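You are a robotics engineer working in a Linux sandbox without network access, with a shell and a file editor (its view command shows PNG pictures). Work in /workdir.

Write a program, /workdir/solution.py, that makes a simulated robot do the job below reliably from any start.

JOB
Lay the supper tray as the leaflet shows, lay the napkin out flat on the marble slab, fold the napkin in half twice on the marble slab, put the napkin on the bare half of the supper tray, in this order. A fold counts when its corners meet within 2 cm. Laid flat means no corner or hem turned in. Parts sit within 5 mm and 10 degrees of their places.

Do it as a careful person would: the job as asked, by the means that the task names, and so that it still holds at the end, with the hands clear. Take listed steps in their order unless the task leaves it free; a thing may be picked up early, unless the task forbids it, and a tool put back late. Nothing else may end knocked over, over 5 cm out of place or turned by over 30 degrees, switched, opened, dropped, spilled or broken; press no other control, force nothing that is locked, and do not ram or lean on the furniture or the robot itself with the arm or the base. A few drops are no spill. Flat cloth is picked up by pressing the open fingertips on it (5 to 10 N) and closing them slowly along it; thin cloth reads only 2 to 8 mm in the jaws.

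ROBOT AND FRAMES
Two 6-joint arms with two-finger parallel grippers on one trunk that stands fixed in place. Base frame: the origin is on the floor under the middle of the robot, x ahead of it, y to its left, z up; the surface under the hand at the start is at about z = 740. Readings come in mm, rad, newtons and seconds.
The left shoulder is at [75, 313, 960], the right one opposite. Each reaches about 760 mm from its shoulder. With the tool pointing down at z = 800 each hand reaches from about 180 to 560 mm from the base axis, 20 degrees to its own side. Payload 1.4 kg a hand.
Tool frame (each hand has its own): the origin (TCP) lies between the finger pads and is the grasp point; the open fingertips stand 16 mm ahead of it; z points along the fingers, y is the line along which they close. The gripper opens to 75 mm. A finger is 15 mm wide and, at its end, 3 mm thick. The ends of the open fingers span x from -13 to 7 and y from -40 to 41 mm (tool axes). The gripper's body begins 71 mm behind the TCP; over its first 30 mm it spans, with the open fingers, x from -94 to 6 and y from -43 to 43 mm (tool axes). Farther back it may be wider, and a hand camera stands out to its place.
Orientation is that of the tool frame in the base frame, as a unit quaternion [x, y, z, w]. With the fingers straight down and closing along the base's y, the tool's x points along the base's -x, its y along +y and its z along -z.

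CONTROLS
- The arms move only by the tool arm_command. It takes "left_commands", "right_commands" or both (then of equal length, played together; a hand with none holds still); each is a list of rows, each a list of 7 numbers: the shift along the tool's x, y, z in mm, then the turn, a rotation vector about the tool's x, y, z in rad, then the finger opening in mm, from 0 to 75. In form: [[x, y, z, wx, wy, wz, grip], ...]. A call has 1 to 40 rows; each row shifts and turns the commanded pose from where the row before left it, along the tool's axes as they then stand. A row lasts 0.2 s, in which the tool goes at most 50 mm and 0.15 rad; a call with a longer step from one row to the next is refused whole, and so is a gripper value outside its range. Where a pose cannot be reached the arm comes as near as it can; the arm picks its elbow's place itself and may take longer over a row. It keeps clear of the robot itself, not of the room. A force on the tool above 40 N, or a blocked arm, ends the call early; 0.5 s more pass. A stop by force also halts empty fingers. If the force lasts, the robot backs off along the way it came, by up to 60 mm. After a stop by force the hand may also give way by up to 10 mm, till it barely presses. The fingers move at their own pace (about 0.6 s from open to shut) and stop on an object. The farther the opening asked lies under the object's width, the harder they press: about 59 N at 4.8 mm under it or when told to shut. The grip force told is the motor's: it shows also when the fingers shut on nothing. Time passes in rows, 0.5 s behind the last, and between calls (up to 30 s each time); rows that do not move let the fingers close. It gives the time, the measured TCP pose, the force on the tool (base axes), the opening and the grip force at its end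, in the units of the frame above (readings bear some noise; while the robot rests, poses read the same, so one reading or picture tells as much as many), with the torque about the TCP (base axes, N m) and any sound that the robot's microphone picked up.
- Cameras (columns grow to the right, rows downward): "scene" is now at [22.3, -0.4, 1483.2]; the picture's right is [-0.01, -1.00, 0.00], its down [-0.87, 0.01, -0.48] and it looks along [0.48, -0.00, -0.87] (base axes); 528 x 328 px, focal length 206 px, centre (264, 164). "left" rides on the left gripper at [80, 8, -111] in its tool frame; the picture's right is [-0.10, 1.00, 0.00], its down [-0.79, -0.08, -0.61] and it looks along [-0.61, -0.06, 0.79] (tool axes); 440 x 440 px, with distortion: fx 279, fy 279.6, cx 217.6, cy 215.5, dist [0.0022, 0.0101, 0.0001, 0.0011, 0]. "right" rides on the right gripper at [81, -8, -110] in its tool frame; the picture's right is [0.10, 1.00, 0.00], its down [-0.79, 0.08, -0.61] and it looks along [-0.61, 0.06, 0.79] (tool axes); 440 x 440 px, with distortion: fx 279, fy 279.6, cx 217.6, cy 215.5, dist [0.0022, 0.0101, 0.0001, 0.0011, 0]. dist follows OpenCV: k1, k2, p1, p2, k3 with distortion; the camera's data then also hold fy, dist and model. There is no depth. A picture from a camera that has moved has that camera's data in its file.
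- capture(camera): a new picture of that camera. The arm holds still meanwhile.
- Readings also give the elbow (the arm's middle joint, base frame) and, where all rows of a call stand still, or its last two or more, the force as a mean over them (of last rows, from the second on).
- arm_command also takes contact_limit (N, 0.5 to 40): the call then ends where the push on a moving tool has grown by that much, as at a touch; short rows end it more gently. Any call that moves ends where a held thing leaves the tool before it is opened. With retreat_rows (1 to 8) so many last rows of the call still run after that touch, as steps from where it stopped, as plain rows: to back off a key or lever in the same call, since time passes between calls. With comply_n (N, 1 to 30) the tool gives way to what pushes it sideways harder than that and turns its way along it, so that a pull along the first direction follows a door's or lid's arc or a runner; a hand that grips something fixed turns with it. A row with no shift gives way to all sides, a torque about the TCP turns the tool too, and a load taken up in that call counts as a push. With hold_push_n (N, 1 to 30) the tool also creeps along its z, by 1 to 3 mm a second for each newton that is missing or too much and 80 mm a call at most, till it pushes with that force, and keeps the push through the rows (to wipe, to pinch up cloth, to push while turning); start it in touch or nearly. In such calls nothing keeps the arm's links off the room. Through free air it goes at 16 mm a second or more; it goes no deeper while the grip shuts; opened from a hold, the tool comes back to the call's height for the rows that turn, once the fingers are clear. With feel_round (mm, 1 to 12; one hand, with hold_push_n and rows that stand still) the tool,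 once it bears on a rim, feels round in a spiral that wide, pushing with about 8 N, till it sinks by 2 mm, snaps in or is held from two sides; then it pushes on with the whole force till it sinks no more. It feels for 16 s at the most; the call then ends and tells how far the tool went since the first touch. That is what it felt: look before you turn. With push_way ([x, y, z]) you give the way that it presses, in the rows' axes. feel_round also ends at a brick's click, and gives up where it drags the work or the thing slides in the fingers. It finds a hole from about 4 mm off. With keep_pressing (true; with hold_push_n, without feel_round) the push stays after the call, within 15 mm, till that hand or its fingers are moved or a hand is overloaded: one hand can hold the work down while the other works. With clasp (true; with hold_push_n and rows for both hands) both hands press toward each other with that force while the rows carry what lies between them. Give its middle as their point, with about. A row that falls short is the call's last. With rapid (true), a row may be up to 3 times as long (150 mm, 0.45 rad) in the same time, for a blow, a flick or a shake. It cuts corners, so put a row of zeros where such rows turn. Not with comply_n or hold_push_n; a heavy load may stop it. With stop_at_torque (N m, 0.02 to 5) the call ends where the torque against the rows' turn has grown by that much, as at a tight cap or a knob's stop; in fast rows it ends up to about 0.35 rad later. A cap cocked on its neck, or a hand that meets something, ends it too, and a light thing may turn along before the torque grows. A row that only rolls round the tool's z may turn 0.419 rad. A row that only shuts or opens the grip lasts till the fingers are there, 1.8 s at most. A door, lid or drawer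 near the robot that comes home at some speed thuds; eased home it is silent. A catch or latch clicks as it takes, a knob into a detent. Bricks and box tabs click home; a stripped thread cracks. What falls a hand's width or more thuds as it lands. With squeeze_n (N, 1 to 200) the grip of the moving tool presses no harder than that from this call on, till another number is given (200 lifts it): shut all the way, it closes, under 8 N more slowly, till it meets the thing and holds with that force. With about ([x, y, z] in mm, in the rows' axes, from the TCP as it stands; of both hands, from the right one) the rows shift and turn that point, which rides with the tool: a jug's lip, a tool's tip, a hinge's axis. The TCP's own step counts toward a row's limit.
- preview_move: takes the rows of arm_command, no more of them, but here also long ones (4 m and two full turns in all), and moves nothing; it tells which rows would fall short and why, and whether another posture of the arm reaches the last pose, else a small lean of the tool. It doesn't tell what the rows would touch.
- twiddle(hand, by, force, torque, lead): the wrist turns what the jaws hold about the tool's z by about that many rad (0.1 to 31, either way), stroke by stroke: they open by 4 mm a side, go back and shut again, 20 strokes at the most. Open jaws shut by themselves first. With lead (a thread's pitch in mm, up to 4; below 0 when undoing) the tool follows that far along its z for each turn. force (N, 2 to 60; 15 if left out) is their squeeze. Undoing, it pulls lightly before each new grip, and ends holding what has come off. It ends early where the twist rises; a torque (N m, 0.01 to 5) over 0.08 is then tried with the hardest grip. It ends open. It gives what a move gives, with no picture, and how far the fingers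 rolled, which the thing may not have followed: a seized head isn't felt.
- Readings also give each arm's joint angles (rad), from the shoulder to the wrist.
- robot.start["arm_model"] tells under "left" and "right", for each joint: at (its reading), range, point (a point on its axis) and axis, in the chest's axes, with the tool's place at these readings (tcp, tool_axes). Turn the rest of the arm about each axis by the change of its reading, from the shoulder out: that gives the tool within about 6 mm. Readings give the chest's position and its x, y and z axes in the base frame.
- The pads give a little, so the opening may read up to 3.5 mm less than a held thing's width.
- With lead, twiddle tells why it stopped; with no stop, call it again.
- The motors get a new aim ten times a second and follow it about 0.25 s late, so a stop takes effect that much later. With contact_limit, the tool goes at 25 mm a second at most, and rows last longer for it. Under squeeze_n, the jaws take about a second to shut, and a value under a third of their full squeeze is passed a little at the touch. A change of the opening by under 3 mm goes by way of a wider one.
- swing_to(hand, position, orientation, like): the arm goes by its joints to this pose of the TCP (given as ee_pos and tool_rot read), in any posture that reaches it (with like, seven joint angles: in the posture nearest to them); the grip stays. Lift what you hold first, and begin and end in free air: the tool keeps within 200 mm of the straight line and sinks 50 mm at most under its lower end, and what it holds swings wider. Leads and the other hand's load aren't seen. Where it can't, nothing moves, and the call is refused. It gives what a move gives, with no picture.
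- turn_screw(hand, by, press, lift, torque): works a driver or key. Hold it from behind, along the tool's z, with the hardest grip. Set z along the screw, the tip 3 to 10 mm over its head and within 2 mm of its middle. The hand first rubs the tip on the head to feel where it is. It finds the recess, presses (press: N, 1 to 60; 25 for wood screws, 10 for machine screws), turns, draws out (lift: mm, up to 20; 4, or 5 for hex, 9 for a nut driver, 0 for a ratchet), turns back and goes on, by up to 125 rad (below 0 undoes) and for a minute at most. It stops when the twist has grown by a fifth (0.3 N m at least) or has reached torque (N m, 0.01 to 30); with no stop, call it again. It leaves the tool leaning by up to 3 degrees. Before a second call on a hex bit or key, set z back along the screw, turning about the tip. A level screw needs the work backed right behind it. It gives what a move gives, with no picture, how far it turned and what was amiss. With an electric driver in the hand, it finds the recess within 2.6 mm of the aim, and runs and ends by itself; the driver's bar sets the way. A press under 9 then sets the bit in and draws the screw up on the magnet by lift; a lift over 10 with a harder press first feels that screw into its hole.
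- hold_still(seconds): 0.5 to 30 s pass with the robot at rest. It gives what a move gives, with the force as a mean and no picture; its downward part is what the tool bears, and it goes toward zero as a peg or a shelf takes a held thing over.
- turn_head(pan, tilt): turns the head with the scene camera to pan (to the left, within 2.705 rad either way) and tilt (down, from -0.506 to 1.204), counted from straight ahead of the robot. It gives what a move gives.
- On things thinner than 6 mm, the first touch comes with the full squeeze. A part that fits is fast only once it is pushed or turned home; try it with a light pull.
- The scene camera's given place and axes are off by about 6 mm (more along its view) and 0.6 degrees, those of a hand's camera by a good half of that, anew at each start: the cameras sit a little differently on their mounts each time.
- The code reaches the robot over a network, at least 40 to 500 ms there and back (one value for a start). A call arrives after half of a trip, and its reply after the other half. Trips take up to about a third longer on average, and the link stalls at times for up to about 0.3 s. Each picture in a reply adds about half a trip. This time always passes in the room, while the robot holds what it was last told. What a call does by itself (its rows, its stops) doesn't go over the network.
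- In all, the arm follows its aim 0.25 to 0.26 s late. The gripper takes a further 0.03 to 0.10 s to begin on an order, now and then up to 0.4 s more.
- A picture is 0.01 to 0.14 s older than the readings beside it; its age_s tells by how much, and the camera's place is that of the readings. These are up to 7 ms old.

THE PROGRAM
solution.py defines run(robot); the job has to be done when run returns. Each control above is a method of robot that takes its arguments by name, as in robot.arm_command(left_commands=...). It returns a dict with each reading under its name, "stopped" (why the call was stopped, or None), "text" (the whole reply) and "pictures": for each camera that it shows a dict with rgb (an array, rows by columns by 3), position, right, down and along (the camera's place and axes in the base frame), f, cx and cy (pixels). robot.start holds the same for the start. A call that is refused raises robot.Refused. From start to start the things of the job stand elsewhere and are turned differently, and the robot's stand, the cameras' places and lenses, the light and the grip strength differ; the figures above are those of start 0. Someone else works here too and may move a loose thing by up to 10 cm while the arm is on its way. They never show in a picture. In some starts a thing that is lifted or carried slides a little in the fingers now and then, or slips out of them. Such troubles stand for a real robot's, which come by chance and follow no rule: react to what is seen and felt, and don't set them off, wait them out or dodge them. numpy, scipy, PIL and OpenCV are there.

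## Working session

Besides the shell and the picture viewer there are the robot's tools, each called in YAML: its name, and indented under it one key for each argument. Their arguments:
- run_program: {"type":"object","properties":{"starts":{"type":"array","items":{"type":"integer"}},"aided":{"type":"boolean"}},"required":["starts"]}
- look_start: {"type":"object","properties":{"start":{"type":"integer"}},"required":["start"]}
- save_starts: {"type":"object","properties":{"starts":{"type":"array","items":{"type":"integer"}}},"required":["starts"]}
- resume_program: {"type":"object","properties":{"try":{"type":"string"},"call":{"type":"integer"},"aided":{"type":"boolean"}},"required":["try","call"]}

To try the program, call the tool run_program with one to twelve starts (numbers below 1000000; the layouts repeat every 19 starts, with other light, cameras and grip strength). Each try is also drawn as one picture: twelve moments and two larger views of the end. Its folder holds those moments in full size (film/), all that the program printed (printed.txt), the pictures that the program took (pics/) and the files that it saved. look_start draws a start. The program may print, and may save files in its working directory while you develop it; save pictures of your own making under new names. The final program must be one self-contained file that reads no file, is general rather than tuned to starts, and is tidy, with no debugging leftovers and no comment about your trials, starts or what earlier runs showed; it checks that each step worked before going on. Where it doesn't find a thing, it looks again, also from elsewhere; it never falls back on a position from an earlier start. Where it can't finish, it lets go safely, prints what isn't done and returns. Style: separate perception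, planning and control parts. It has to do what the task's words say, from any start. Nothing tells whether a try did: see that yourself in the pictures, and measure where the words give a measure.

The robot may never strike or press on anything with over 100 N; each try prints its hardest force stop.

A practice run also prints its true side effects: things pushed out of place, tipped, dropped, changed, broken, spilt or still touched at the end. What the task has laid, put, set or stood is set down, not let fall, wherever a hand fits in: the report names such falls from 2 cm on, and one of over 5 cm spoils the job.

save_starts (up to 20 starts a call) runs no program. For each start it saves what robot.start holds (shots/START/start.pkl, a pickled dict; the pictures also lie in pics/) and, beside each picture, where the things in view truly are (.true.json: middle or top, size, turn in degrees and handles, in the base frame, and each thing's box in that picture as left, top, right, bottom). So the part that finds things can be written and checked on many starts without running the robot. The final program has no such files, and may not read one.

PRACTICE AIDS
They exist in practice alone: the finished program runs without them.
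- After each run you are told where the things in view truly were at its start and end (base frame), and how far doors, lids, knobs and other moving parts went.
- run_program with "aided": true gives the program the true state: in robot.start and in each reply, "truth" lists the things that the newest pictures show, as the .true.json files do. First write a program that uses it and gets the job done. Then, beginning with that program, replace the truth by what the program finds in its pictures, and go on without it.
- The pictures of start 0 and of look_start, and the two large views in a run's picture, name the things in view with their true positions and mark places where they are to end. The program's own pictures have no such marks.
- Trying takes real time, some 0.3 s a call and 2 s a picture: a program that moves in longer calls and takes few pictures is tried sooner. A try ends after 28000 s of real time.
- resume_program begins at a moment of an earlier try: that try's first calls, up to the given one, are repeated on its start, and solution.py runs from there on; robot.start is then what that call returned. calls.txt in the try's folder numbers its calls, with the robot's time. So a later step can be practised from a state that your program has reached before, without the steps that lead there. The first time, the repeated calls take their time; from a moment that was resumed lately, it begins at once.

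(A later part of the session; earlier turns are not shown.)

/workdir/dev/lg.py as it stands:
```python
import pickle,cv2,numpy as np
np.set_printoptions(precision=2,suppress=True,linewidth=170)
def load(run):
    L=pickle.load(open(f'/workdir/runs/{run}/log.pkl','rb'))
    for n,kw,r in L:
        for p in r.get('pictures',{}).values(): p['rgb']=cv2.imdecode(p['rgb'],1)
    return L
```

```bash
cd /workdir && cat dev/p9_cloth.py dev/x_cloth.py dev/x_base.py
```

```text
# ======================================================================================
# The job: the napkin
# ======================================================================================

STUB = 30.0             # this much of a pinched hem stands between the fingers
TAUT = 9.0              # each hand is told to go this much farther than a held hem lets it


class NapkinWork:
    """Corners are counted anticlockwise from the near right one."""

    def __init__(self, hands, table, tray):
        self.hands, self.slab, self.tray = hands, table.slab.middle, tray
        self.turned = False
        board_edge = table.board.middle[1] - np.abs(table.board.axes[1]) @ table.board.half
        left = min(self.slab[1] + 15, board_edge - 160, 285)
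        self.middle = at_height([max(402, self.slab[0] - 42), max(left, self.slab[1] - 45)], TABLE_Z)

    def look(self, middle=None, half=(165, 165)):
        hands, middle = self.hands, self.middle if middle is None else middle
        hands.park(hands.right)
        points = middle + np.array(combinations(*np.outer(half, np.linspace(-1, 1, 7)), [0])).T
        self.views = hands.look_at(hands.left, points, 130 + 1.45 * max(half), 0)
        self.napkin = Napkin(self.views, middle, self.tray.box())
        return self.napkin

    def plan_hems(self, takes, laters, track=pinch_track()):
        """Pinches for the left hand or for both. A take is a corner, its neighbour, and the distance from the corner."""
        hems = [self.napkin.hem_point(*take) for take in takes]
        wishes = [(point + (track[0, 3] / 2 - 12) * inward, inward, later) for (point, inward), later in zip(hems, laters)]
        return self.hands.plan_touches(self.hands.both[:len(takes)], wishes, track)

    def put_down(self):
        """After a mishap: a hand that still holds cloth lays it down, and both hands rise."""
        hands = self.hands
        for arm in sorted(hands.both, key=Arm.holds):
            if arm.holds():
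                outward = unit(at_height(arm.tips(), TABLE_Z) - self.middle)
                if arm.tips()[2] > TABLE_Z + 60:
                    outward = unit([-1, 0.7 if arm is hands.left else -0.7, 0])
                    hands.park(hands.other(arm))
                    hands.carry([arm], [[(self.middle + d * outward + z * UP, arm.axes())]
                                        for d, z in ((-60, 240), (130, 12))], 20)
                hands.let_go([arm], outward)
            elif arm.tips()[2] < TABLE_Z + 70:
                hands.glide([arm], [60 * UP], 15, PINCH_OPENING)

    def draw_out(self):
        """Pulls the crumpled napkin by its far left part, so that two corners lie apart and within reach."""
        hands, arms, napkin = self.hands, [self.hands.left], self.napkin
        inward = unit(napkin.middle - napkin.corners[2])
        point = napkin.corners[2] + 30 * inward
        hands.pinch(arms, hands.plan_touches(arms, [(point, inward, None)], pinch_track(50, 1, 0), 1))
        pull = self.middle + [70, 125, 0] - point
        hands.glide(arms, [0.1 * pull + 20 * UP, 0.95 * pull + 20 * UP, pull], 15)
        hands.glide(arms, [30 * UP, 80 * UP], 10, [15, 30, 45])

    def plan_spread(self, first, second, insets):
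        chord = wrap(heading(self.napkin.corners[first] - self.napkin.corners[second]) - np.pi / 2)
        takes = [(first, second, insets[0]), (second, first, insets[1])]
        inwards = np.array([heading(self.napkin.hem_point(*take)[1]) for take in takes])
        turns = -chord - wrap(inwards - chord, np.pi)
        laters = [(self.middle + [-120, y, 0], angle) for y, angle in zip((110, -110), inwards + turns)]
        return self.plan_hems(takes, laters), turns, NAPKIN_SIDE - sum(insets)

    def spread(self):
        """Lifts the napkin by two corners, lets it hang with a taut hem and lays it down toward the robot."""
        hands, arms, middle = self.hands, self.hands.both, self.middle
        plan, turns, width = self.choose_spread()
        starts, held = hands.pinch(arms, plan)
        between, centre = starts[0] - starts[1], starts.mean(0)
        chord, half = wrap(heading(between) - np.pi / 2), norm(between) / 2 + 4

        def station(point, share=1.0):
            across = half * way((1 - share) * chord + np.pi / 2)
            return [(point + side * across, about(UP, share * turned) @ axes) for side, turned, axes in zip((1, -1), turns, held)]

        above, hang = at_height(centre + 70 * unit(self.napkin.middle - centre), 880), middle + [80, 0, 300]
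        hands.carry(arms, [station(above, 0), station(at_height((above + middle) / 2, 980), 0.4),
                           station(middle + [20, 0, 290], 0.8), station(hang)], 25)
        while (arms[1].miss() - arms[0].miss())[1] / 2 < TAUT - 2 and half < width / 2 + TAUT:
            half = min(half + 8, width / 2 + TAUT)
            hands.carry(arms, [station(hang)], 6)
        path = [(168, 295), (166, 266), (105, 242), (22, 158), (-58, 78), (-122, 10)]
        hands.carry(arms, [station(middle + [x, 0, z]) for x, z in path], 15)
        hands.let_go(arms, way(np.pi), length=37)
        self.turned = self.napkin.area > 0.6 * NAPKIN_SIDE ** 2

    def turn_hem_out(self):
        """Both hands scoop the near hem outward, where it has fallen back over the cloth."""
        hems = [self.napkin.hem_point(*take) for take in ((3, 0, 40), (0, 3, 40))]
        depths = np.clip((NAPKIN_SIDE - self.napkin.sides()[[2, 0]]) / 2 + 24, 36, 50)
        self.hands.smooth(self.hands.both, [(point + depth * inward, -inward) for (point, inward), depth in zip(hems, depths)], SCOOP)

    def stroke(self, point, outward):
        """Strokes with the nearer hand, or with the other if that one can't."""
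        for arm in sorted(self.hands.both, key=lambda arm: norm(point - arm.model.kin.base)):
            try:
                self.hands.park(self.hands.other(arm))
                return self.hands.smooth([arm], [(point, outward)])
            except Trouble as trouble:
                P("TROUBLE stroke", trouble)  #D
                self.put_down()

    def iron_corner(self, corner, depth=48):
        frame = self.napkin.frame()
        outward = unit(unit(frame[corner] - frame[corner - 1]) + unit(frame[corner] - frame[(corner + 1) % 4]))
        self.stroke(frame[corner] - depth * outward, outward)

    def lay_flat(self):
        steps = []
        while not self.look().is_flat() or not self.turned:
            if len(steps) == 9:
                raise Trouble("the napkin doesn't lie flat")
            right, far, left, near = self.napkin.sides() / NAPKIN_SIDE
            if not steps or self.napkin.area < 0.3 * NAPKIN_SIDE ** 2:
                steps.append(self.draw_out)
            elif min(far, near) > 0.92 and 0.76 < min(right, left) < 0.92 and steps[-2:] != [self.turn_hem_out] * 2:
                steps.append(self.turn_hem_out)
            else:
                steps.append(self.spread)
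            self.attempt(steps[-1])
        for corner in np.flatnonzero(self.napkin.dents()[0] > 7):
            self.iron_corner(corner)

    def attempt(self, step):
        try:
            step()
            return True
        except Trouble as trouble:
            P("TROUBLE", trouble, [a.stopped for a in self.hands.both])  #D
            self.put_down()
            return False

    def choose_spread(self):
        napkin = self.napkin
        crumpled = napkin.area < 0.6 * NAPKIN_SIDE ** 2
        for first, second in [(3, 0), (1, 0), (0, 1)] if crumpled else [(1, 0), (0, 1), (3, 0)]:
            try:
                return self.plan_spread(first, second, self.insets if crumpled else (12, 12))
            except Trouble:
                continue
        raise Trouble("no two corners are within reach")

    def fold(self, arms, takes, lift, height, dip, end, aside=0.0, lean=0.0):
        """Takes an edge over to the opposite one, and follows that one if it slides meanwhile."""
        hands, frame = self.hands, self.napkin.frame()
        a, b, _ = takes[0]
        edge, target = frame[[a, b]], frame[[(2 * a - b) % 4, (a + 2) % 4]]
        ahead, across = unit(target.sum(0) - edge.sum(0)), unit(edge[0] - edge[1])
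        starts, held = hands.pinch(arms, self.plan_hems(takes, [(end, heading(ahead)) for end in target], pinch_track(dip=dip)))
        held = [about(UP, wrap(heading(ahead) - heading(axes[:, 1]), np.pi)) @ axes for axes in held]
        sides = np.linspace(1, -1, len(arms))[:, None] * (len(arms) - 1)

        def go(ends, forward, *path, step=10):
            hands.carry(arms, [[(end + d * forward + z * UP, about(np.cross(UP, forward), share * lean) @ axes)
                                for end, axes in zip(ends, held)] for d, z, share in path], step)

        def watch(*motion):
            tips, views = np.array([arm.tips() + arm.miss() for arm in arms]), [arm.look() for arm in arms]
            return views, self.napkin.motion(views, tips[(tips @ ahead).argmax()], ahead, *motion)

        def landing(spin, shift):
            first, second = (target - STUB * ahead) @ spin.T + shift
            return (first + second) / 2 + (sides * half + aside) * unit(first - second), spin @ ahead

        go(starts + TAUT * sides * across, ahead, *lift)
        views, motion = watch(np.eye(3), np.zeros(3))
        if len(arms) == 1 and self.napkin.still_lies(views[0], a):
            go(starts, ahead, (30, 50, 0), (0, height + 1, 0))
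            hands.let_go(arms, -ahead, height)
            raise Trouble("a layer of the napkin stayed behind")
        half = norm(arms[0].tips() + arms[0].miss() - arms[-1].tips() - arms[-1].miss()) / 2 + 2
        free = NAPKIN_SIDE / 2 - STUB
        go(*landing(*motion), (4 - free, free - 6, 0.1), (-0.58 * free, 0.82 * free, 0.4), (min(end[0], -8) - 20, end[1] + 6, 0.8))
        ends, forward = landing(*watch(*motion)[1])
        go(ends, forward, (*end, 1), step=5)
        hands.let_slip(arms, forward)
        return ends + STUB * forward, forward

    def move_to_tray(self, opening, diagonal):
        hands, arms, frame, bare = self.hands, [self.hands.left], self.napkin.frame(), self.tray.point([-64, 0, 0])
        point, inward = self.napkin.hem_point(0, 1, norm(frame[1] - frame[0]) / 2)
        ahead, reach = way(-np.pi / 2), NAPKIN_SIDE / 4
        if diagonal:
            point, inward, ahead, reach = frame[0], unit(frame[2] - frame[0]), way(-0.75 * np.pi), 1.41 * reach
        wish = point + (opening / 2 - 11) * inward, inward, (bare, heading(-ahead))
        (start,), (held,) = hands.pinch(arms, hands.plan_touches(arms, [wish], pinch_track(opening, opening / 2, 2), 10))
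        held = about(UP, wrap(heading(-ahead) - heading(inward))) @ held
        goal = at_height(bare + (reach - opening + 20) * ahead, TABLE_Z)
        path = [start + [0, -20, 40], goal - 55 * ahead + [0, 140, 46], goal - 55 * ahead + 46 * UP, goal + 20 * UP]
        hands.carry(arms, [[(point, held)] for point in path], 12)
        hands.let_go(arms, ahead, 19, 30)

def true_motion(s,views,behind,ahead,*a):
    k=np.argsort(s.true@ahead)[2:];A,B=s.true[k],cors()[k];R=about(UP,wrap(heading(B[1]-B[0])-heading(A[1]-A[0])))
    P('watch',(B@ahead-behind@ahead).round(),cors().ravel().astype(int)-[0,0,740]*4,tp(HH.both))
    return R,at_height(B.mean(0)-R@A.mean(0),0)
Napkin.motion=true_motion
Napkin.is_flat=lambda s:truth()['napkin']['lies_open']>=.93 and norm(cors()-np.roll(cors(),1,0)).min()>252
after(Hands,'rub',lambda s,r,arms,plan,f:plog('pressed') if plan[1][0]==66 else 0)
def side(H,c):
    try:
        q=plan_close_view(H.left.model,H.left.aim,c,[],[],H.room(H.left,75));H.travel(H.left,q[0],75);H.left.look()
    except Exception as e: P('side',e)
def setup(robot):
    global HH
    HH=H=begin(robot);items=make_items();tray=Tray(H.table.tray,items)
    H.solids=[i.solid(tray.seat(i)) for i in items]+tray.solids()+H.table.solids()
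    return H,NapkinWork(H,H.table,tray)
Napkin.still_lies=lambda s,v,c:cors()[np.argsort(s.true[:,1])[:2],2].min()<25
def run(robot):
    n=ticket();H,W=setup(robot);P('variant',n);W.insets=(44,(12,40,12)[n//4]);d=(20,20,40)[n//4];R=[]
    W.lay_flat();W.look();P('STAGE flat')
    for _ in range(3):
        if W.attempt(lambda:R.append(W.fold(H.both,[(3,0,d),(0,3,d)],[(0,25,0),(0,80,0),(0,140,0)],9,.5,((-16,65),(-4,65),(-5,40),(7,40))[n%4]))): break
        W.look()
    e,f=R[-1];m=e.mean(0)-70*f;W.look(m,(95,165));P('STAGE fold1')
    W.attempt(lambda:H.smooth(H.both,[(p+52*i+UP,-i) for p,i in(W.napkin.hem_point(2,1,18),W.napkin.hem_point(1,2,18))]))
    for _ in range(3):
        W.look(m,(95,165));P('STAGE fold1')
        if W.attempt(lambda:R.append(W.fold([H.left],[(1,0,W.napkin.sides()[0]*.5)],[(0,25,0),(30,62,0),(80,85,0)],10,2.4,((-6,45),(10,28),(-2,28),(6,45))[(n+n//4)%4],3,.4))): break
    e,f=R[-1];m=e.mean(0)-70*f;W.look(m,(95,95));P('STAGE fold2')
    p,i=W.napkin.hem_point(2,3,25);o=unit(-i+.6*np.cross(UP,i));W.stroke(p-52*o/(o@-i)+2*UP,o)
    W.look(m,(95,95));P('STAGE ironed')
    W.attempt(lambda:W.move_to_tray(48,1))
    W.look(W.tray.point([-64,0,8]),(95,95));P('STAGE tray');quiet(H)

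SURVEY={'right':[(45,300,985,0,0,75),(30,400,930,60,0,75),(60,380,985,-20,15,0),(75,380,960,-70,0,75),(55,330,930,20,-8,0),(15,280,985,40,0,75),(0,260,985,0,0,75)],
 'left':[(70,250,985,0,0,0),(52,370,985,-10,12,0),(40,390,950,-75,0,75),(30,250,985,0,0,0),(15,380,985,0,15,0),(-5,400,930,70,0,75),(-25,250,985,0,0,0),(-45,400,950,50,0,75),(-25,340,890,0,-15,75),(10,330,990,-60,0,75)]}
def P(*a):
    print(DEV.calls(),*a,file=open('out.txt','a'))
def survey(H):
    cal=Calibration([a.model for a in H.both])
    H.travel(H.left,H.polar(H.left,*SURVEY['left'][0][:5]),0)
    H.views=[]
    for a in H.both[::-1]:
        W=[]
        for ps in SURVEY[a.side]:
            H.travel(a,H.polar(a,*ps[:5]),ps[5]); W.append(a.look()); cal.add(W[-1])
        cal.tips[a.side]=find_fingertips([w for w in W if w.opening>70])
        a.model.white=find_white(W);H.views+=W
    P('cal',cal.solve(),len(cal.pairs));tb=Table(H.views)
    cal.decks=[tb.board,Box(tb.tray.middle-[0,0,7],[160,105,4],tb.tray.axes)];cal.solve((2,1.2,.8,.6,.6,.6));H.table=Table(H.views)
    DEV.note('models',**{a.side:dict(errors=a.model.errors) for a in H.both})
def begin(robot,resume=None):
    truth()
    if robot.start['time_s']<1:
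        H=Hands(robot);survey(H);return H
    import pickle
    now=robot.start;Lg=pickle.load(open(f'/workdir/runs/{resume}/log.pkl','rb'));robot.start=Lg[0][2];H=Hands(robot)
    for a in H.both:
        a.read(now);a.aim=a.q;a.grip=a.opening if a.opening>4 else 0.
        a.model.errors=[kw for n,kw,r in Lg if n=='note:models'][-1][a.side]['errors']
    for l in Lg[:40]: TR.update({t['name']:t for t in l[2].get('truth') or [] if t['name'] not in TR})
    return H
TR={}
def truth():
    TR.update({t['name']:t for t in DEV.truth or []});return TR
def ticket():
    import os
    for n in range(99):
        try: os.mkdir(f'/workdir/tmp/lock{n}');return n
        except FileExistsError: pass
def cors(): return np.array(truth()['napkin']['own_corners'])
def plog(*t): P(*t,cors().ravel().astype(int)-[0,0,740]*4,truth()['napkin']['lies_open'],truth()['napkin']['top_z'])
def after(cls,name,f):
    old=getattr(cls,name)
    def new(s,*a,**k):
        r=old(s,*a,**k);f(s,r,*a);return r
    setattr(cls,name,new)
def quiet(H):
    try:
        for a,b in((H.left,20),(H.right,0)): H.travel(a,H.polar(a,b,430,1250,0,120))
    except Exception as e: P('quiet',e)
def yaw_of(x): return int(np.degrees(wrap(heading(x.axes()[:,1])-np.pi/2)))
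def tp(arms): return np.array([a.tips()+a.miss()-[0,0,740] for a in arms]).ravel().round().astype(int)
def before(cls,name,f):
    old=getattr(cls,name)
    def new(s,*a,**k):
        f(s,*a);return old(s,*a,**k)
    setattr(cls,name,new)
after(Hands,'pinch',lambda s,r,arms,*a:plog('pinch',[(float(x.opening),yaw_of(x),int(np.degrees(np.arcsin(-x.pose()[1][2,0])))) for x in arms],tp(arms)))
def looked(s,r,*a):
    DEV.note('napkin',count=len(s.views),slab=a[0] if a else s.middle);plog('LOOK',round(r.area/288**2,2),r.sides().astype(int),np.round(r.dents()).ravel().astype(int));r.true=cors()
after(NapkinWork,'look',looked)
before(Hands,'let_go',lambda s,arms,*a:plog('landed',tp(arms),[yaw_of(a) for a in arms],np.round([a.miss() for a in arms]).ravel()))
before(Hands,'glide',lambda s,arms,o,*a:plog('swept',tp(arms)) if o[0][2]==25 else 0)
after(Hands,'smooth',lambda s,r,*a:plog('smoothed'))
def moved(s,r,views,behind,ahead,*a):
    k=np.argsort(s.true@ahead)[2:];P('motion seen',(s.true[k]@r[0].T+r[1]-s.true[k])[:,:2].ravel().round(),'true',(cors()-s.true)[k,:2].ravel().round(),'tips',behind.round(),cors().ravel().astype(int)-[0,0,740]*4)
after(Napkin,'motion',moved)
NM=dict(cup='pudding cup',bottle='cream bottle',shaker='cinnamon shaker',spoon='pudding spoon')
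def tc(item):
    t=truth()[NM[item.name]];return np.array(t['centre'])+(0 if item.stands else 28.5*way(np.radians(t['yaw'])))
def ie(item,pose): return f"err {pose[0]-tc(item)} tilt {np.degrees(np.arccos(pose[1][2,2])):.0f}/{truth()[NM[item.name]]['tilt']}"
def ts(item):
    t=truth()['supper tray'];return (tc(item)-t['centre'])@about(UP,np.radians(t['yaw']+90))+[0,0,12]-item.seat
def se(item,target): return f"seen {item.pose[0]-target[0]} true {ts(item)}"
```

```bash
cd /workdir && sed -n 45,125p dev/p1_views.py; cat dev/p4_planning.py dev/p5_clothplan.py
```

```text
    COLOURS = {"white": (0.04, -0.02, 0.13, 0.05), "pale": (0.44, -0.11, 0.09, 0.045), "wood": (0.77, -0.16, 0.1, 0.05),
               "tray": (0.8, 0.18, 0.14, 0.055), "brown": (1.3, 0, 0.19, 0.12), "red": (1.25, 0.9, 0.3, 0.2),
               "gold": (1.55, -0.95, 0.35, 0.22), "blue": (-0.75, 0.05, 0.3, 0.15)}

    def __init__(self, picture, model, q, opening):
        self.rgb = np.ascontiguousarray(picture["rgb"])
        self.matrix = np.array([[picture["f"], 0, picture["cx"]],
                                [0, picture.get("fy", picture["f"]), picture["cy"]], [0, 0, 1]])
        self.dist = np.array(picture.get("dist", np.zeros(5)), float)
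        self.model, self.q, self.opening = model, q, opening
        self.slack = np.zeros(6)
        self.locate()
        logs = np.log(blur(self.rgb, 0.7) + 6)
        self.warmth, self.redness = logs @ np.float32([1, 0, -1]), logs @ np.float32([1, -2, 1])

    def locate(self):
        self.tool = self.model.pose(self.q + self.slack)
        self.place, self.axes = self.model.camera(self.q + self.slack)

    def shift(self, offset):
        self.place, self.tool = self.place + offset, (self.tool[0] + offset, self.tool[1])

    def project(self, points):
        return self.pixels((np.asarray(points) - self.place) @ self.axes)

    def pixels(self, local):
        depth = np.maximum(local[..., 2], 1.0)
        x, y = local[..., 0] / depth, local[..., 1] / depth
        k1, k2, p1, p2 = self.dist[:4]
        r2 = x * x + y * y
        near = r2 < 4
        radial = 1 + near * (k1 * r2 + k2 * r2 * r2)
        u = x * radial + near * (2 * p1 * x * y + p2 * (r2 + 2 * x * x))
        v = y * radial + near * (p1 * (r2 + 2 * y * y) + 2 * p2 * x * y)
        return np.stack([u, v], -1) * self.matrix.diagonal()[:2] + self.matrix[:2, 2]

    def local_rays(self, pixels):
        flat = cv2.undistortPoints(np.array(pixels, float).reshape(-1, 1, 2), self.matrix, self.dist)
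        return np.c_[flat.reshape(-1, 2), np.ones(len(flat))].reshape(np.shape(pixels)[:-1] + (3,))

    def on_level(self, pixels, z=TABLE_Z):
        rays = self.local_rays(pixels) @ self.axes.T
        return self.place + rays * ((z - self.place[2]) / np.minimum(rays[..., 2:], -1e-3))

    @cached_property
    def shows(self):
        """For each colour, how likely each pixel is of it."""
        warmth, redness = self.warmth - self.model.white[0], self.redness - self.model.white[1]
        odds = np.float32([(1 + ((warmth - w) / dw) ** 2 / 4 + ((redness - r) / dr) ** 2 / 4) ** -3
                           for w, r, dw, dr in self.COLOURS.values()])
        shares = dict(zip(self.COLOURS, odds / odds.sum(0)))
        lit = np.clip(blur(self.rgb[..., 1], 0.7) / 30 - 1, 0, 1)
        shares["blue"] += 0.5 * (1 - lit) * shares["white"]
        shares["white"] *= lit
        shares["glossy"] = shares["white"] + 0.6 * shares["pale"] + 0.3 * shares["wood"]     # it mirrors the wood
        shares["brown"] += shares["tray"] * np.clip(1 - 3 * cv2.blur(shares["tray"], (91, 91)), 0, 0.8)    # unless it is the tray
        return shares

    @cached_property
    def clear(self):
        return self.free(4)

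    def free(self, margin=2):
        """1 where the picture shows something else than the own gripper."""
        mask = np.zeros(self.rgb.shape[:2], np.uint8)
        for hull in hand_hulls(self.opening):
            pixels = self.project(hull @ self.tool[1].T + self.tool[0])
            cv2.fillConvexPoly(mask, cv2.convexHull(np.int32(np.round(pixels))), 1)
        return 1 - cv2.dilate(mask, disc(margin))


def mosaic(views, points, layer):
    """A layer's values at the points, each from the view that sees it best, and which points are seen at all."""
    values, best = 0.0, np.zeros(points.shape[:-1])
    for view in views:
        pixels, rays = view.project(points), view.place - points
        merit = (sample(np.float32(view.free(8)), pixels) > 0.99) * rays[..., 2] ** 2 / norm(rays) ** 3
        more = sample(layer(view), pixels)
        values = np.where((merit > best).reshape(best.shape + (1,) * (more.ndim - best.ndim)), more, values)
        best = np.maximum(best, merit)
    return values, best > 0


# ======================================================================================
# Planning: paths
# ======================================================================================

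BODY = [Box([0, 0, 822], [175, 498, 56]), Box([0, 0, 1200], [45, 55, 400])]    # the robot's deck and mast, with a margin
ARM_GAP = 20.0      # the robot keeps its links this far apart


def clearance(middles, radii, solids):
    """Least distance from each set of balls to any of the solids."""
    return np.min([(solid.distance(middles) - radii).min(-1) for solid in solids] + [np.full(middles.shape[:-2], 99.0)], 0)


def gap_between(first, first_radii, second, second_radii):
    return (norm(first[..., :, None, :] - second[..., None, :, :]) - first_radii[:, None] - second_radii).min((-1, -2))


def arm_clearance(model, q, opening, solids, load=None):
    """Room around the arm; only the fingers may come down to the table. Balls stand for the other arm."""
    rest, hand = slice(FINGER_BALLS.stop - 6, None), slice(FINGER_BALLS.stop - 6, HAND_BALLS.stop)
    middles, radii = model.balls(q, opening, true=False)
    own = gap_between(middles[..., hand, :], radii[hand], middles[..., UPPER_ARM_BALLS, :], radii[UPPER_ARM_BALLS])
    body = clearance(middles[..., :-2, :], radii[:-2], BODY + [s for s in solids if isinstance(s, Balls)])
    middles, radii = model.balls(q, opening)
    table = (middles[..., rest, 2] - radii[rest]).min(-1) - TABLE_Z
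    around = clearance(middles[..., :-2, :], radii[:-2], [s for s in solids if not isinstance(s, Balls)])
    if load:
        place, axes = model.pose(q)
        carried = place[..., None, :] + load.middles @ np.swapaxes(axes, -1, -2)
        around = np.minimum(around, clearance(carried, load.radii, BODY + solids))
    return np.min([own - ARM_GAP + 5, body, table, around], 0)


def arm_solid(model, q, opening):
    middles, radii = model.balls(q, opening, true=False)
    return Balls(middles, radii + ARM_GAP - 5)


def pose_line(start, end, step):
    """Poses along a straight line; the steps are measured at the fingertips."""
    tips = [place + axes @ TIPS for place, axes in (start, end)]
    spin = turn_vector(start[1].T @ end[1])
    count = int(max(norm(tips[1] - tips[0]), 150 * norm(spin)) / step) + 1
    share = np.arange(1, count + 1)[:, None] / count
    axes = start[1] @ turn(spin * share)
    return tips[0] + (tips[1] - tips[0]) * share - axes @ TIPS, axes


def straight_path(model, q, poses, step):
    path = [q]
    for pose in poses:
        more, good = model.solve(*pose_line(model.pose(path[-1]), pose, step), spare=0)
        if not good[-1] or good.mean() < 0.6:
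            raise Trouble("a straight move is out of reach")
        path += list(more[good])
    return path[1:]


def joint_path(model, stops, step):
    path = []
    for start, end in zip(stops, stops[1:]):
        places, axes = model.pose(np.linspace(start, end, 6))
        spins = turn_vector(np.swapaxes(axes[:-1], 1, 2) @ axes[1:])
        length = 5 * max(norm(np.diff(places, axis=0)).max(), 330 * norm(spins).max())
        path += list(np.linspace(start, end, int(length / step) + 2)[1:])


def free_path(model, start, end, room, step, margin=12.0):
    """A path that keeps the margin, by way of higher poses if need be. room(q) gives the clearance."""
    ends, axes = model.pose(np.array([start, end]))
    limits = room(np.array([start, end])) - 1.5

    def free(q):
        needed = (limits + 0.1 * norm(model.pose(q)[0][:, None] - ends)).min(1)
        return room(q) >= np.minimum(margin, needed)

    if limits[1] < -8:
        raise Trouble("the goal of a move is taken up")
    if free(joint_path(model, [start, end], 15)).all():
        return list(joint_path(model, [start, end], step))
    which, up, back = combinations([0, 1], [0, 40, 90, 150], [0, 50, 110])
    raised = ends[which] + np.outer(up, UP) - back[:, None] * way(model.kin.bearing(ends[which])), axes[which]
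    bearing, radius, roll = combinations(np.radians(np.arange(-100, 101, 20)), [260, 360], [-1.3, 0, 1.3])
    high = at_height(model.kin.base + radius[:, None] * way(bearing), 970), tool_axes(bearing + roll)
    q, good = model.solve(*[np.concatenate(part) for part in zip(raised, high)])
    stops = np.vstack([start, end, q[good][free(q[good])]])
    lengths = np.abs((stops[:, None] - stops) * [1.3, 1.3, 1, 1, 1, 1]).max(-1) + 0.05
    checked = set()
    for _ in range(400):
        before = dijkstra(lengths, indices=1, return_predecessors=True)[1]
        if before[0] < 0:
            break
        route = [0]
        while route[-1] != 1:
            route.append(before[route[-1]])
        for a, b in set(zip(route, route[1:])) - checked:
            if not free(joint_path(model, stops[[a, b]], 15)).all():
                lengths[a, b] = lengths[b, a] = 0
                break
            checked.add((a, b))
        else:
            return list(joint_path(model, stops[route], step))
    raise Trouble("no free path")


def plan_view(example, now, points, unseen, distance, room):
    """Motor angles, best first, from which the camera sees many of the unseen points steeply, and what each sees."""
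    model, middle = example.model, points[unseen].mean(0)
    yaw, tilt, aside, far, row = combinations(np.radians(np.arange(0, 360, 20.0)), np.radians(np.arange(-30, 46, 15.0)),
                                              [-0.4, 0, 0.4], distance * np.array([0.85, 1, 1.2]), [-0.45, -0.25])
    offset, mount = model.mount()
    axes = about(way(yaw), aside) @ tool_axes(yaw, tilt)
    rays = apply(axes @ mount, unit(np.c_[0 * row, row, 1 + 0 * row]))
    q, good = model.solve(middle - far[:, None] * rays - axes @ offset, axes)
    q, far = q[good], far[good]
    place, axes = model.camera(q)
    rays = points - place[:, None]
    steep = -rays[..., 2] / norm(rays)
    frame = np.pad(example.free(14)[14:-14, 14:-14], 14)
    sees = (sample(frame, example.pixels(rays @ axes)) > 0) & (steep > 0.55)
    merit = (sees * steep)[:, unseen].mean(1) + 0.2 * (sees * steep).mean(1)
    order = np.argsort(0.07 * np.abs(q - now).max(1) + 0.2 * np.abs(far / distance - 1) - merit)[:300]
    order = order[room(q[order]) > 14]
    return q[order], sees[order]


# ======================================================================================
# Planning: hands on the cloth
# ======================================================================================

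PINCH_OPENING = 40.0


def pinch_track(opening=PINCH_OPENING, slide=13.0, dip=0.5):
    """A track has rows of: the hand's way ahead, its rise, the lean that lowers the hind finger, and the opening."""
    return np.array([[0, 0, dip / opening, opening], [slide, 0, dip / opening, 0]])


PRESS = np.array([[0, 12, 0, 66], [0, 0, 0, 66.0]])
STROKE = np.array([[0, 0, 0.05, 0], [9, 0, 0.05, 10], [45, 0, 0.05, 70]])
SCOOP = np.array([[0, 0, 0.03, 0], [11, 0, 0.03, 17], [21, 6, 0.3, 38], [31, 6, 0.22, 55], [41, 1, 0.04, 73]])


def touch_options(model, point, ahead, later, track, solids, weight):
    """Costs and motor angles (hovering, just above, along the track) of the ways to touch at a point, best first.

    The fingers are to move along ahead. later is a place where they must be able to move along another heading,
    and that heading."""
    pleat = heading(ahead) + np.pi / 2
    yaw, tilt = combinations(pleat + np.radians(np.arange(-180, 180, 7.5)), np.radians(np.arange(-20, 50, 5.0)))
    stops = np.vstack([track[0], track[0], track, track[-1]])
    stops[[0, 1, -1], 1] += 14
    axes = about(way(pleat + wrap(yaw - pleat, np.pi))[:, None], -stops[:, 2]) @ tool_axes(yaw, tilt)[:, None]
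    places = point + stops[:, :2] @ [ahead, UP] - axes @ TIPS
    places[:, 0] -= 52 * axes[:, 0, :, 2]
    q, good = model.solve(places, axes)
    cost = np.abs(tilt) + tilt ** 2 + 0.15 * q[:, 1, 5] ** 2 + weight * np.abs(wrap(yaw - pleat, np.pi))
    if later is not None:
        roll = wrap(yaw + later[1] - heading(ahead) - model.kin.bearing(later[0]))
        cost = cost + 4 * np.maximum(np.abs(roll) - 1.85, 0)
    q, cost = q[good.all(1), :-1], cost[good.all(1)]
    room = np.min([arm_clearance(model, q[:, k], opening, solids) for k, opening in enumerate(stops[:-1, 3])], 0)
    order = np.argsort(np.where(room > 3, cost, np.inf))[:(room > 3).sum()]
    return cost[order], q[order]


def best_together(models, options):
    """The cheapest of each arm's options such that the arms stay well apart; None if there is none."""
    if not all(len(cost) for cost, _ in options):
        return None
    if len(models) == 1:
        return [options[0][1][0]]
    coarse = np.r_[0, 1, 28:30, 30:39:2, 39:42, 44:55]
    (first, radii), (second, _) = [model.balls(q[:150], PINCH_OPENING, False) for model, (_, q) in zip(models, options)]
    first, second, radii = first[..., coarse, :], second[..., coarse, :], radii[coarse]
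    costs = options[0][0][:150, None] + options[1][0][:150]
    order, best, choice = np.argsort(costs, axis=None), np.inf, None
    for start in range(0, len(order), 300):
        a, b = np.unravel_index(order[start:start + 300], costs.shape)
        if costs[a[0], b[0]] >= best:
            break
        spare = gap_between(first[a], radii, second[b], radii).min(1) - ARM_GAP
        total = costs[a, b] + np.where(spare > 6, np.maximum(30 - spare, 0) / 60, np.inf)
        if total.min() < best:
            best, choice = total.min(), [options[0][1][a[total.argmin()]], options[1][1][b[total.argmin()]]]
    return choice


def plan_touches(models, wishes, track, solids, weight=3.0):
    """Each arm's motor angles, and the openings, for wishes of a point, a way ahead and a later need."""
    found = best_together(models, [touch_options(model, *wish, track, solids, weight) for model, wish in zip(models, wishes)])
    if not found:
        raise Trouble("the napkin can't be reached there")
    return found, track[:, 3]


def plan_carry(models, starts, stations, solids, step):
    """Paths that take the fingertips through stations (a point and wanted axes for each hand), leaning as needed."""
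    twist, lean, aside = combinations(np.radians([-90, -60, -40, -25, -12, 0, 12, 25, 40, 60, 90]),
                                      np.radians(np.arange(-36, 79, 6)), np.radians([-30, -15, 0, 15, 30]))
    paths = [[q] for q in starts]
    for station in stations:
        options = []
        for model, path, (point, wanted) in zip(models, paths, station):
            place, before = model.pose(path[-1])
            bearing = model.kin.bearing(point)
            axes = about(way(bearing), aside) @ about(way(bearing - np.pi / 2), lean) @ about(UP, twist) @ wanted
            spin = turn_vector(before.T @ axes)
            share = np.array([[1 / 3], [2 / 3], [1.0]])
            axes = before @ turn(spin[:, None] * share)
            tips = place + before @ TIPS
            q, good = model.solve(tips + (point - tips) * share - axes @ TIPS, axes)
            cost = 1.3 * np.abs(twist) + 0.6 * np.hypot(lean, aside) + 0.3 * norm(spin) + 2 * np.maximum(0.75 - q[:, -1, 2], 0)
            q, cost = q[good.all(1)], cost[good.all(1)]
            cost = cost + np.where(arm_clearance(model, q, PINCH_OPENING, solids).min(1) > 4, 0, np.inf)
            order = np.argsort(cost)[:np.isfinite(cost).sum()]
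            options.append((cost[order], q[order]))
        found = best_together(models, options)
        if not found:
            raise Trouble(f"the napkin can't be carried to {np.round(station[0][0])}" + str([len(c) for c, _ in options]))
        ends = [q[-1] for q in found]
        lines = [np.array([path[-1], *straight_path(model, path[-1], [model.pose(end)], step)])
                 for model, path, end in zip(models, paths, ends)]
        for path, line in zip(paths, lines):
            path += list(resample(line, np.arange(len(line)), max(map(len, lines)))[1:])
    return [path[1:] for path in paths]
```

```bash
cd /workdir && cat dev/p6_control.py dev/p7_hands.py dev/devlog.py dev/vw.py dev/st.py
```

```text
# ======================================================================================
# Control: one arm
# ======================================================================================

class Arm:
    """Moves one arm along paths of motor angles, making up for the joints' friction."""

    STIFFNESS = np.array([80.0, 80, 80, 12, 10, 10])    # N m per rad

    def __init__(self, robot, side):
        self.robot, self.side, self.model = robot, side, ArmModel(robot.start, side)
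        self.wear = np.ones(6)      # this arm's friction as a share of the usual one
        self.q, self.lag, self.sense = self.model.kin.at, np.zeros(6), np.zeros(6)
        self.commanded, self.grip, self.load, self.weight = None, 75.0, None, 0.0
        self.read(robot.start)
        self.aim = self.q

    def read(self, reply, path=()):
        for q in [*path, np.array(reply[f"{self.side}_joint angles"])[JOINTS]]:
            self.lag, self.q = np.clip(self.lag + q - self.q, -ArmModel.BACKLASH, ArmModel.BACKLASH), q
        self.opening = reply[f"{self.side}_opening"]
        self.force = np.array(reply.get(f"{self.side}_mean force", reply[f"{self.side}_wrist_force"]))
        self.stopped = reply.get("stopped")

    def pose(self):
        return self.model.pose(self.q - self.lag)

    def tips(self):
        """Where the fingertips are meant to be."""
        place, axes = self.model.pose(self.aim)
        return place + axes @ TIPS

    def holds(self):
        return self.grip == 0 and self.opening > 0.4

    def miss(self):
        return self.pose()[0] - self.model.pose(self.aim)[0]

    def axes(self):
        return self.model.pose(self.aim)[1]

    def line(self, offset, step):
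        place, axes = self.model.pose(self.aim)
        return straight_path(self.model, self.aim, [(place + offset, axes)], step)

    def trailing(self, q):
        """How far each joint trails its command by friction, and how far it sags; both grow with the reach."""
        place, axes, points, joint_axes = self.model.kin.chain(q)
        links = np.diff([*points[1:4], place + axes @ [-35, 0, -110]], axis=0)
        levers = np.r_[1, links @ way(self.model.kin.bearing(points[3])) / 300]
        friction = [0.45, levers @ [0.78, 1.06, 0.46, 0.77], levers @ [0.44, 0, 0.76, 0.4], 1.24, 1.17, 0.98]
        sag = np.radians([0, levers @ [0.3, 0.2, -0.16, -0.42], 0.2, 0, 0, 0])
        sag += np.cross(joint_axes, (place - points) / 1000) @ (-self.weight * UP) / self.STIFFNESS
        return self.wear * np.radians(np.maximum(friction, 0.4)), sag

    def pressing(self, path, force):
        """Commands under which the fingertips slide along a path and press down with that force."""
        commands, moved = [], np.zeros(6)
        for before, q in zip([path[0], *path], path):
            place, axes, points, joint_axes = self.model.chain(q)
            bend = np.cross(joint_axes, (place + axes @ TIPS - points) / 1000) @ (-force * UP) / self.STIFFNESS
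            friction, moved = self.trailing(q)[0], np.clip(moved + (q - before) / 0.006, -2, 2)
            sense = np.clip(np.clip(2 * bend / friction, -1, 1) * [0, 1, 1, 1, 1, 0] + moved, -1, 1)
            commands.append(q + bend + 0.75 * sense * friction)
        return commands

    def look(self):
        picture = self.robot.capture(camera=self.side)["pictures"][self.side]
        return View(picture, self.model, self.q - self.lag, self.opening)

    def sync(self):
        """Sets the commanded pose, which is unknown at the start and after a stop, to the measured one."""
        kin = self.model.kin
        self.aim = np.clip(self.q, kin.low, kin.high)
        place, axes = self.commanded = kin.pose(self.aim)
        try:
            self.read(self.robot.swing_to(hand=self.side, position=place.tolist(),
                                          orientation=Rotation.from_matrix(axes).as_quat().tolist(),
                                          like=np.insert(self.aim, 2, 0.0).tolist()))
            return True
        except self.robot.Refused:
            return False

    def rows(self, commands, grips):
        rows = []
        for q, grip in zip(commands, grips):
            (start, start_axes), (end, end_axes) = self.commanded, self.model.kin.pose(q)
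            spin = turn_vector(start_axes.T @ end_axes)
            count = int(max(np.linalg.norm(end - start) / 49, np.linalg.norm(spin) / 0.147)) + 1
            for step in range(count):
                shift = (start_axes @ turn(spin * step / count)).T @ (end - start) / count
                rows.append([*shift.tolist(), *(spin / count).tolist(), float(grip)])
            self.commanded = end, end_axes
        return rows

    def leading(self, path):
        """Commands for a path: each joint's command leads by its friction, and rests at the end."""
        commands, self.sense = [], np.zeros(6)
        for before, q in zip([self.q - self.lag, *path], path):
            self.sense = np.clip(self.sense + (q - before) / 0.003, -1, 1)
            friction, sag = self.trailing(q)
            commands.append(q - sag + self.sense * (0.92 * friction + ArmModel.BACKLASH))
        return commands + [commands[-1], path[-1] - sag]

    def learn(self):
        """After a move through free air: what the joints fell short by tells of their friction."""
        short = self.sense * (self.aim - self.q + self.lag) / self.trailing(self.q)[0] - 0.08 * np.abs(self.sense)
        self.wear = np.clip(self.wear + 0.06 * np.clip(short, -0.3, 0.3), 0.6, 1.5)

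    def send(self, commands, grips=None, **options):
        return drive({self: commands}, grips, lead=False, **options)

    def set_grip(self, openings):
        """Moves the fingers through these openings while the arm stands still."""
        self.grip = float(openings[-1])
        self.read(self.robot.arm_command(**{f"{self.side}_commands": [[0.0] * 6 + [float(o)] for o in openings]}))
        if self.stopped:
            self.commanded, self.aim = None, self.q

    def follow(self, path, grips=None, **options):
        return drive({self: path}, grips, **options)

    def settle(self, tolerance=1.2, tries=4):
        """Nudges the joints until the hand is at its aim."""
        self.nudge(lambda q: self.aim if norm(self.miss()) > tolerance else None, tries)

    def steer(self, point, goal):
        """Nudges the wrist alone until a point, given in the tool's axes, is right above the goal."""
        def wanted(q):
            place, axes, points, joint_axes = self.model.chain(q)
            place = place + axes @ point
            turns = np.linalg.solve(np.cross(joint_axes, place - points)[3:5, :2].T, (goal - place)[:2])
            return q + np.r_[0, 0, 0, np.clip(turns, -0.04, 0.04), 0] if norm((goal - place)[:2]) > 0.7 else None

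        self.nudge(wanted, 5)
        self.aim = self.q - self.lag

    def nudge(self, wanted, tries):
        """Gives the joints short pushes toward wanted(q), harder ones where they stick, until that is None."""
        lead, (friction, sag), aim = np.full(6, 0.85), self.trailing(self.aim), self.aim
        for _ in range(tries):
            before, goal = self.q, wanted(self.q - self.lag)
            if goal is None:
                break
            miss = goal - self.q + self.lag
            side = np.sign(miss) * (np.abs(miss) > [0.0012, 0.0012, 0.0015, 0.0015, 0.002, 0.008])
            self.send([goal - sag + side * (lead * friction + ArmModel.BACKLASH)] * 2 + [goal - sag])
            self.aim, left = aim, (goal - self.q + self.lag) * side
            lead = np.clip(lead + np.where(np.abs(self.q - before) < 0.0012, 0.17 * np.abs(side), left / friction), 0.3, 2)


def drive(paths, grips=None, lead=True, **options):
    """Plays equally long paths on one arm or both; tells whether they ran to their end."""
    rows, known = {}, {}
    for arm, path in paths.items():
        known[arm] = arm.commanded is not None or arm.sync()
        commands = np.clip(arm.leading(path) if lead else path, arm.model.kin.low, arm.model.kin.high)
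        openings = np.atleast_1d(arm.grip if grips is None else grips)
        rows[arm] = arm.rows(commands, np.pad(openings, (0, len(commands) - len(openings)), "edge"))
        arm.grip, arm.aim = float(openings[-1]), path[-1]
    length = max(map(len, rows.values()))
    for arm in rows:
        rows[arm] += [[0.0] * 6 + [arm.grip]] * (length - len(rows[arm]))
    done = True
    for first in range(0, length, 40):
        reply = arm.robot.arm_command(**{f"{a.side}_commands": rows[a][first:first + 40] for a in rows}, **options)
        for arm, path in paths.items():
            arm.read(reply, path[:-1] if lead else ())
            if reply["stopped"] or f"{arm.side} hand out of reach" in reply["text"]:
                arm.aim, known[arm], done = arm.q, False, False
        if not done:
            break
    for arm in paths:
        if not known[arm]:
            arm.commanded = None
    return done


# ======================================================================================
# Control: both arms among the things on the table
# ======================================================================================

class Hands:
    """Both arms; they keep clear of each other and of the solids."""

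    LOW_THINGS = Box([400, 0, TABLE_Z], [900, 1500, 40])    # a hand that travels stays above this

    def __init__(self, robot):
        self.robot = robot
        self.both = self.left, self.right = [Arm(robot, "left"), Arm(robot, "right")]
        self.solids = []

    def other(self, arm):
        return self.right if arm is self.left else self.left

    def obstacles(self, arms):
        return [*self.solids, *[arm_solid(a.model, a.q, a.opening) for a in self.both if a not in arms]]

    def room(self, arm, opening, alone=False):
        solids = [self.LOW_THINGS, *self.obstacles(self.both if alone else [arm])]
        return lambda q: arm_clearance(arm.model, q, opening, solids, arm.load)

    def travel(self, arm, q, grip=None, step=40, make_way=True):
        """Goes to motor angles through free air; the other arm makes way if it must."""
        opening = max(arm.opening, grip or 0)
        for _ in range(3):
            try:
                path = free_path(arm.model, arm.aim, q, self.room(arm, opening), step)
            except Trouble:
                if not make_way:
                    raise
                self.park(self.other(arm))
                path = free_path(arm.model, arm.aim, q, self.room(arm, opening), step)
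            if arm.follow(path, grip):
                return arm.learn()
            if arm.stopped:
                break
        raise Trouble("an arm was stopped on its way")

    def polar(self, arm, bearing, radius, z, roll=0, tilt=0):
        """Motor angles for a pose given from the arm's own base, in degrees."""
        bearing, roll, tilt = np.radians([bearing, roll, tilt])
        q, _ = arm.model.solve(at_height(arm.model.kin.base + radius * way(bearing), z), tool_axes(bearing + roll, tilt))
        return np.clip(q, arm.model.kin.low, arm.model.kin.high)

    def park(self, arm):
        q = self.polar(arm, 45 if arm is self.left else -20, 280, 975)
        if np.abs(q - arm.aim).max() > 0.02:
            self.travel(arm, q, make_way=False)

    def look_at(self, arm, points, distance, grip=None, most=3):
        """Pictures that together show the points."""
        unseen, views = np.ones(len(points), bool), []
        opening = arm.opening if grip is None else grip
        example = View(self.robot.start["pictures"][arm.side], arm.model, arm.q, opening)
        while unseen.any() and len(views) < most:
            q, sees = plan_view(example, arm.aim, points, unseen, distance, self.room(arm, opening, alone=True))
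            if not len(q) or not sees[0, unseen].any():
                break
            self.travel(arm, q[0], grip)
            views.append(arm.look())
            unseen &= ~sees[0]
        if not views:
            raise Trouble("a place can't be looked at")
        return views

    def nearer_first(self, point):
        return sorted(self.both, key=lambda arm: norm((point - arm.model.kin.base)[:2]))

    def look_over(self, low, high):
        """Pictures of the table within these bounds, each part by the nearer arm."""
        points, views = Grid(low, high, 50).points().reshape(-1, 3), []
        for arm, side in zip(self.both, (points[:, 1] >= 0, points[:, 1] < 0)):
            if side.any():
                self.park(self.other(arm))
                views += self.look_at(arm, points[side], 380, 0, 7)
        return views

    def look_closely(self, point, screens):
        """Two pictures of a point from different sides."""
        views = []
        for arm in self.nearer_first(point):
            self.park(self.other(arm))
            while len(views) < 2:
                q = plan_close_view(arm.model, arm.aim, point, views, screens, self.room(arm, 75))
                if not len(q):
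                    break
                self.travel(arm, q[0], 75)
                views.append(arm.look())
            if views:
                return views
        raise Trouble("a place can't be looked at")

    @staticmethod
    def move_straight(arm, pose, step):
        if not arm.follow(straight_path(arm.model, arm.aim, [pose], step)):
            raise Trouble("a hand was stopped")

    def shift(self, arms, offset, step):
        if not drive({arm: arm.line(offset, step) for arm in arms}):
            raise Trouble("a hand was stopped")

    def carry(self, arms, stations, step, grips=None):
        """Takes the fingertips through stations: a point and wanted axes for each hand."""
        paths = plan_carry([a.model for a in arms], [a.aim for a in arms], stations, self.obstacles(arms), step)
        if not drive(dict(zip(arms, paths)), grips):
            raise Trouble("the napkin slipped, or a hand was stopped")

    def glide(self, arms, offsets, step, grips=None):
        self.carry(arms, [[(arm.tips() + offset, arm.axes()) for arm in arms] for offset in offsets], step, grips)

    def plan_touches(self, arms, wishes, track, weight=3.0):
        return plan_touches([arm.model for arm in arms], wishes, track, self.obstacles(self.both), weight)

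    def rub(self, arms, plan, force):
        """Presses the fingertips down and takes them along a planned track."""
        stops, openings = plan
        grips = np.linspace(openings[0], openings[-1], int(np.ptp(openings) / 4.5) + 3)
        self.travel(arms[0], stops[0][0], grips[0])
        if len(arms) == 2:
            try:
                self.travel(arms[1], stops[1][0], grips[0], make_way=False)
            except Trouble:
                self.travel(arms[1], stops[1][0], grips[0])
                self.travel(arms[0], stops[0][0], grips[0], make_way=False)
        if not drive({arm: np.linspace(q[0], q[1], 4)[1:] for arm, q in zip(arms, stops)}):
            raise Trouble("a hand was stopped")
        commands = {}
        for arm, q in zip(arms, stops):
            arm.settle(1.5, 2)
            down = arm.leading(np.linspace(q[1], q[2], 4)[1:])[:-2]
            along = arm.pressing(resample(q[2:], np.abs(openings - openings[0]) + np.arange(len(openings)) / 99, len(grips)), force)
            commands[arm] = down + [(down[-1] + along[0]) / 2] + along[:1] * 2 + along + along[-1:] * 3 + [q[-1]]
        drive(commands, np.r_[[grips[0]] * 6, grips], lead=False)

    def pinch(self, arms, plan, force=8.0):
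        """Gives where the fingertips hold the cloth, and their axes."""
        self.rub(arms, plan, force)
        self.shift(arms, 12 * UP, 6)
        if not all(arm.holds() for arm in arms):
            raise Trouble("the fingers closed on nothing")
        return at_height([arm.tips() for arm in arms], TABLE_Z), [arm.axes() for arm in arms]

    def let_go(self, arms, ahead, height=9.0, length=40.0, pull=0.0):
        """Pulls on, opens and sweeps the held hem forward with the hind finger, so that it falls flat."""
        held = [(at_height(arm.tips(), TABLE_Z + height + 13 * abs(arm.axes()[2, 1])), arm.axes()) for arm in arms]
        for distances, grips in (([15], [0] * int(pull / 4) + [7, 14, 20, 26]), ([26, length], 26)):
            for arm in arms:
                arm.settle(2.5, 2)
            self.carry(arms, [[(point + (pull + d) * ahead, axes) for point, axes in held] for d in distances], 4, grips)
        self.glide(arms, [25 * UP, 60 * UP - 25 * ahead], 12)

    def let_slip(self, arms, ahead):
        """Opens just above the cloth and lets the held hem sink forward."""
        for arm in arms:
            arm.settle(2.5, 2)
        plog('landed', tp(arms))  #D
        self.glide(arms, [12 * ahead + 3 * UP], 2, [7, 14, 21, 28, 35, 42, 48])
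        plog('opened')  #D
        self.glide(arms, [12 * ahead + 20 * UP, 60 * UP], 12)

    def smooth(self, arms, wishes, track=STROKE):
        """One fingertip pins the cloth while the other strokes away from it and lays over what stands up."""
        self.rub(arms, self.plan_touches(arms, [(*wish, None) for wish in wishes], track, 6), 5)
        self.glide(arms, [20 * UP, 55 * UP - 20 * wishes[0][1]], 12)


# ---- development wrapper
import pickle as _pk, time as _tm, traceback as _tb
class _Logged:
    def __init__(s, robot):
        s._r = robot; s.log = []; s.Refused = robot.Refused
        s.start = robot.start; s._add('start', {}, robot.start); s.truth = robot.start.get('truth')
    def _add(s, name, kw, r):
        d = dict(r); d.pop('text', None) if not r.get('stopped') and 'out of reach' not in r.get('text','') else None
        d['pictures'] = {c: dict(p, rgb=cv2.imencode('.png', np.ascontiguousarray(p['rgb']))[1]) for c, p in r.get('pictures', {}).items()}
        s.log.append((name, kw, d))
        if r.get('truth'): s.truth = r['truth']
    def note(s, name, **kw):
        s.log.append(('note:' + name, kw, {}))
    def calls(s):
        return sum(1 for l in s.log if not l[0].startswith('note') and l[0] != 'start')
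    def __getattr__(s, name):
        def call(**kw):
            r = getattr(s._r, name)(**kw); s._add(name, kw, r); return r
        return call
_run = run
def run(robot):
    np.set_printoptions(precision=1, suppress=True, linewidth=170)
    w = _Logged(robot); t = _tm.time(); globals()['DEV'] = w
    try: _run(w)
    except Exception as e: print('CRASH', repr(e)[:100]); print(_tb.format_exc(), file=open('out.txt', 'a'))
    finally:
        _pk.dump(w.log, open('log.pkl', 'wb')); print('real time', round(_tm.time() - t), 'cpu', round(_tm.process_time()))
# offline: calibrated Views of a run
import sys,pickle,importlib,types;sys.path.insert(0,'/workdir/dev')
from lg import *
import glob,os
S=types.ModuleType('S')
exec(compile(''.join(open(f).read() for f in sorted(glob.glob('/workdir/dev/p[0-9]*.py'))),'S','exec'),S.__dict__)
S.P=lambda *a:print(*a,end=' ')
def views(run,base=None):
    L=load(run);B=load(base) if base else L
    M={s:S.ArmModel(B[0][2],s) for s in('left','right')};er=[kw for n,kw,r in B if n=='note:models'][-1]
    old=len(er['left']['errors'])<20
    for s in M: M[s].errors=M[s].errors if old else er[s]['errors']
    V={};i=-1;T={}
    for n,kw,r in L:
        if n.startswith('note'): continue
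        i+=1;T={**T,**{t['name']:t for t in r.get('truth') or []}}
        if n=='capture' and kw['camera']!='scene':
            s=kw['camera'];v=V[i]=S.View(r['pictures'][s],M[s],np.array(last[s+'_joint angles'])[S.JOINTS],last[s+'_opening']);v.truth=T
        elif 'left_joint angles' in r: last=r
    for s in M: M[s].white=S.find_white([V[k] for k in V if k<=37 and V[k].model.side==s])
    if old:
        W=[V[k] for k in V if k<=37];cal=S.Calibration(M.values())
        for w in W: cal.add(w)
        for m in M.values(): cal.tips[m.side]=S.find_fingertips([w for w in W if w.model is m and w.opening>70])
        cal.solve();tb=S.Table(W);cal.decks=[tb.board,S.Box(tb.tray.middle-[0,0,7],[160,105,4],tb.tray.axes)];cal.solve((2,1.2,.8,.6,.6,.6))
        for w in V.values(): w.locate()
    return V
def top(im): return np.ascontiguousarray(im[::-1,::-1])
def save(ims,cols,name='a'):
    ims=[np.dstack([i]*3) if i.ndim==2 else i for i in ims];h=max(i.shape[0] for i in ims);w=max(i.shape[1] for i in ims)
    ims=[np.pad(i,((0,h-i.shape[0]),(0,w-i.shape[1]),(0,0))) for i in ims]
    while len(ims)%cols: ims.append(ims[0]*0)
    cv2.imwrite(f'/workdir/tmp/{name}.png',np.uint8(np.vstack([np.hstack(ims[i:i+cols]) for i in range(0,len(ims),cols)]))[...,::-1])
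def looks(run):
    """(call, views, middle, true corners) of each overview; cached"""
    L=load(run);V=views(run);i=-1;out=[]
    for n,kw,r in L:
        if not n.startswith('note'): i+=1
        if n=='note:napkin':
            vs=[V[k] for k in sorted(V) if k<=i][-kw['count']:];out.append((i,vs,kw['slab'],np.array(vs[-1].truth['napkin']['own_corners']),vs[-1].truth['napkin']['lies_open']))
    return out
import sys,re,glob,numpy as np;sys.path.insert(0,'/workdir/dev')
from rel import lines
f=lambda v:'('+','.join(str(int(x)) for x in v)+')'
R=[]
for d in glob.glob(f'runs/{sys.argv[1]}_*'):
    L=list(lines(d));v=([int(l.split()[-1]) for k,c,l,m in L if k=='variant']+[0])[0];o=f'v{v} {d[14:]}:';flat=False
    for k,c,l,m in L:
        if c is not None: C=c
        if k=='LOOK' and not flat: o+=' '+l.split()[-2]
        if k=='TROUBLE': o+=' !'+l.split('TROUBLE')[1].strip()[:28]
        if k=='pinch' and flat: o+=' p'+'/'.join(re.findall(r'\((.*?),',l))
        if k=='STAGE':
            s=l.split()[2]
            if s=='flat':
                flat=True;m_=C.mean(0);a=np.arctan2(*(C-m_)[:,1::-1].T)%(2*np.pi);I=np.argsort(a);o+=' z'+f(C[I,2])+'\n    '
                continue
            c=C[I]
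            if s=='fold1': o+=f' F1 {f(c[1]-c[0])}{f(c[2]-c[3])}'
            else: o+=f' {s} '+''.join(f(c[i,:2]-c[0,:2]) for i in(1,2,3))+f'={np.linalg.norm(c[:,None]-c,axis=2).max():.0f}'
    R.append((v,o))
for v,o in sorted(R): print(o)
```

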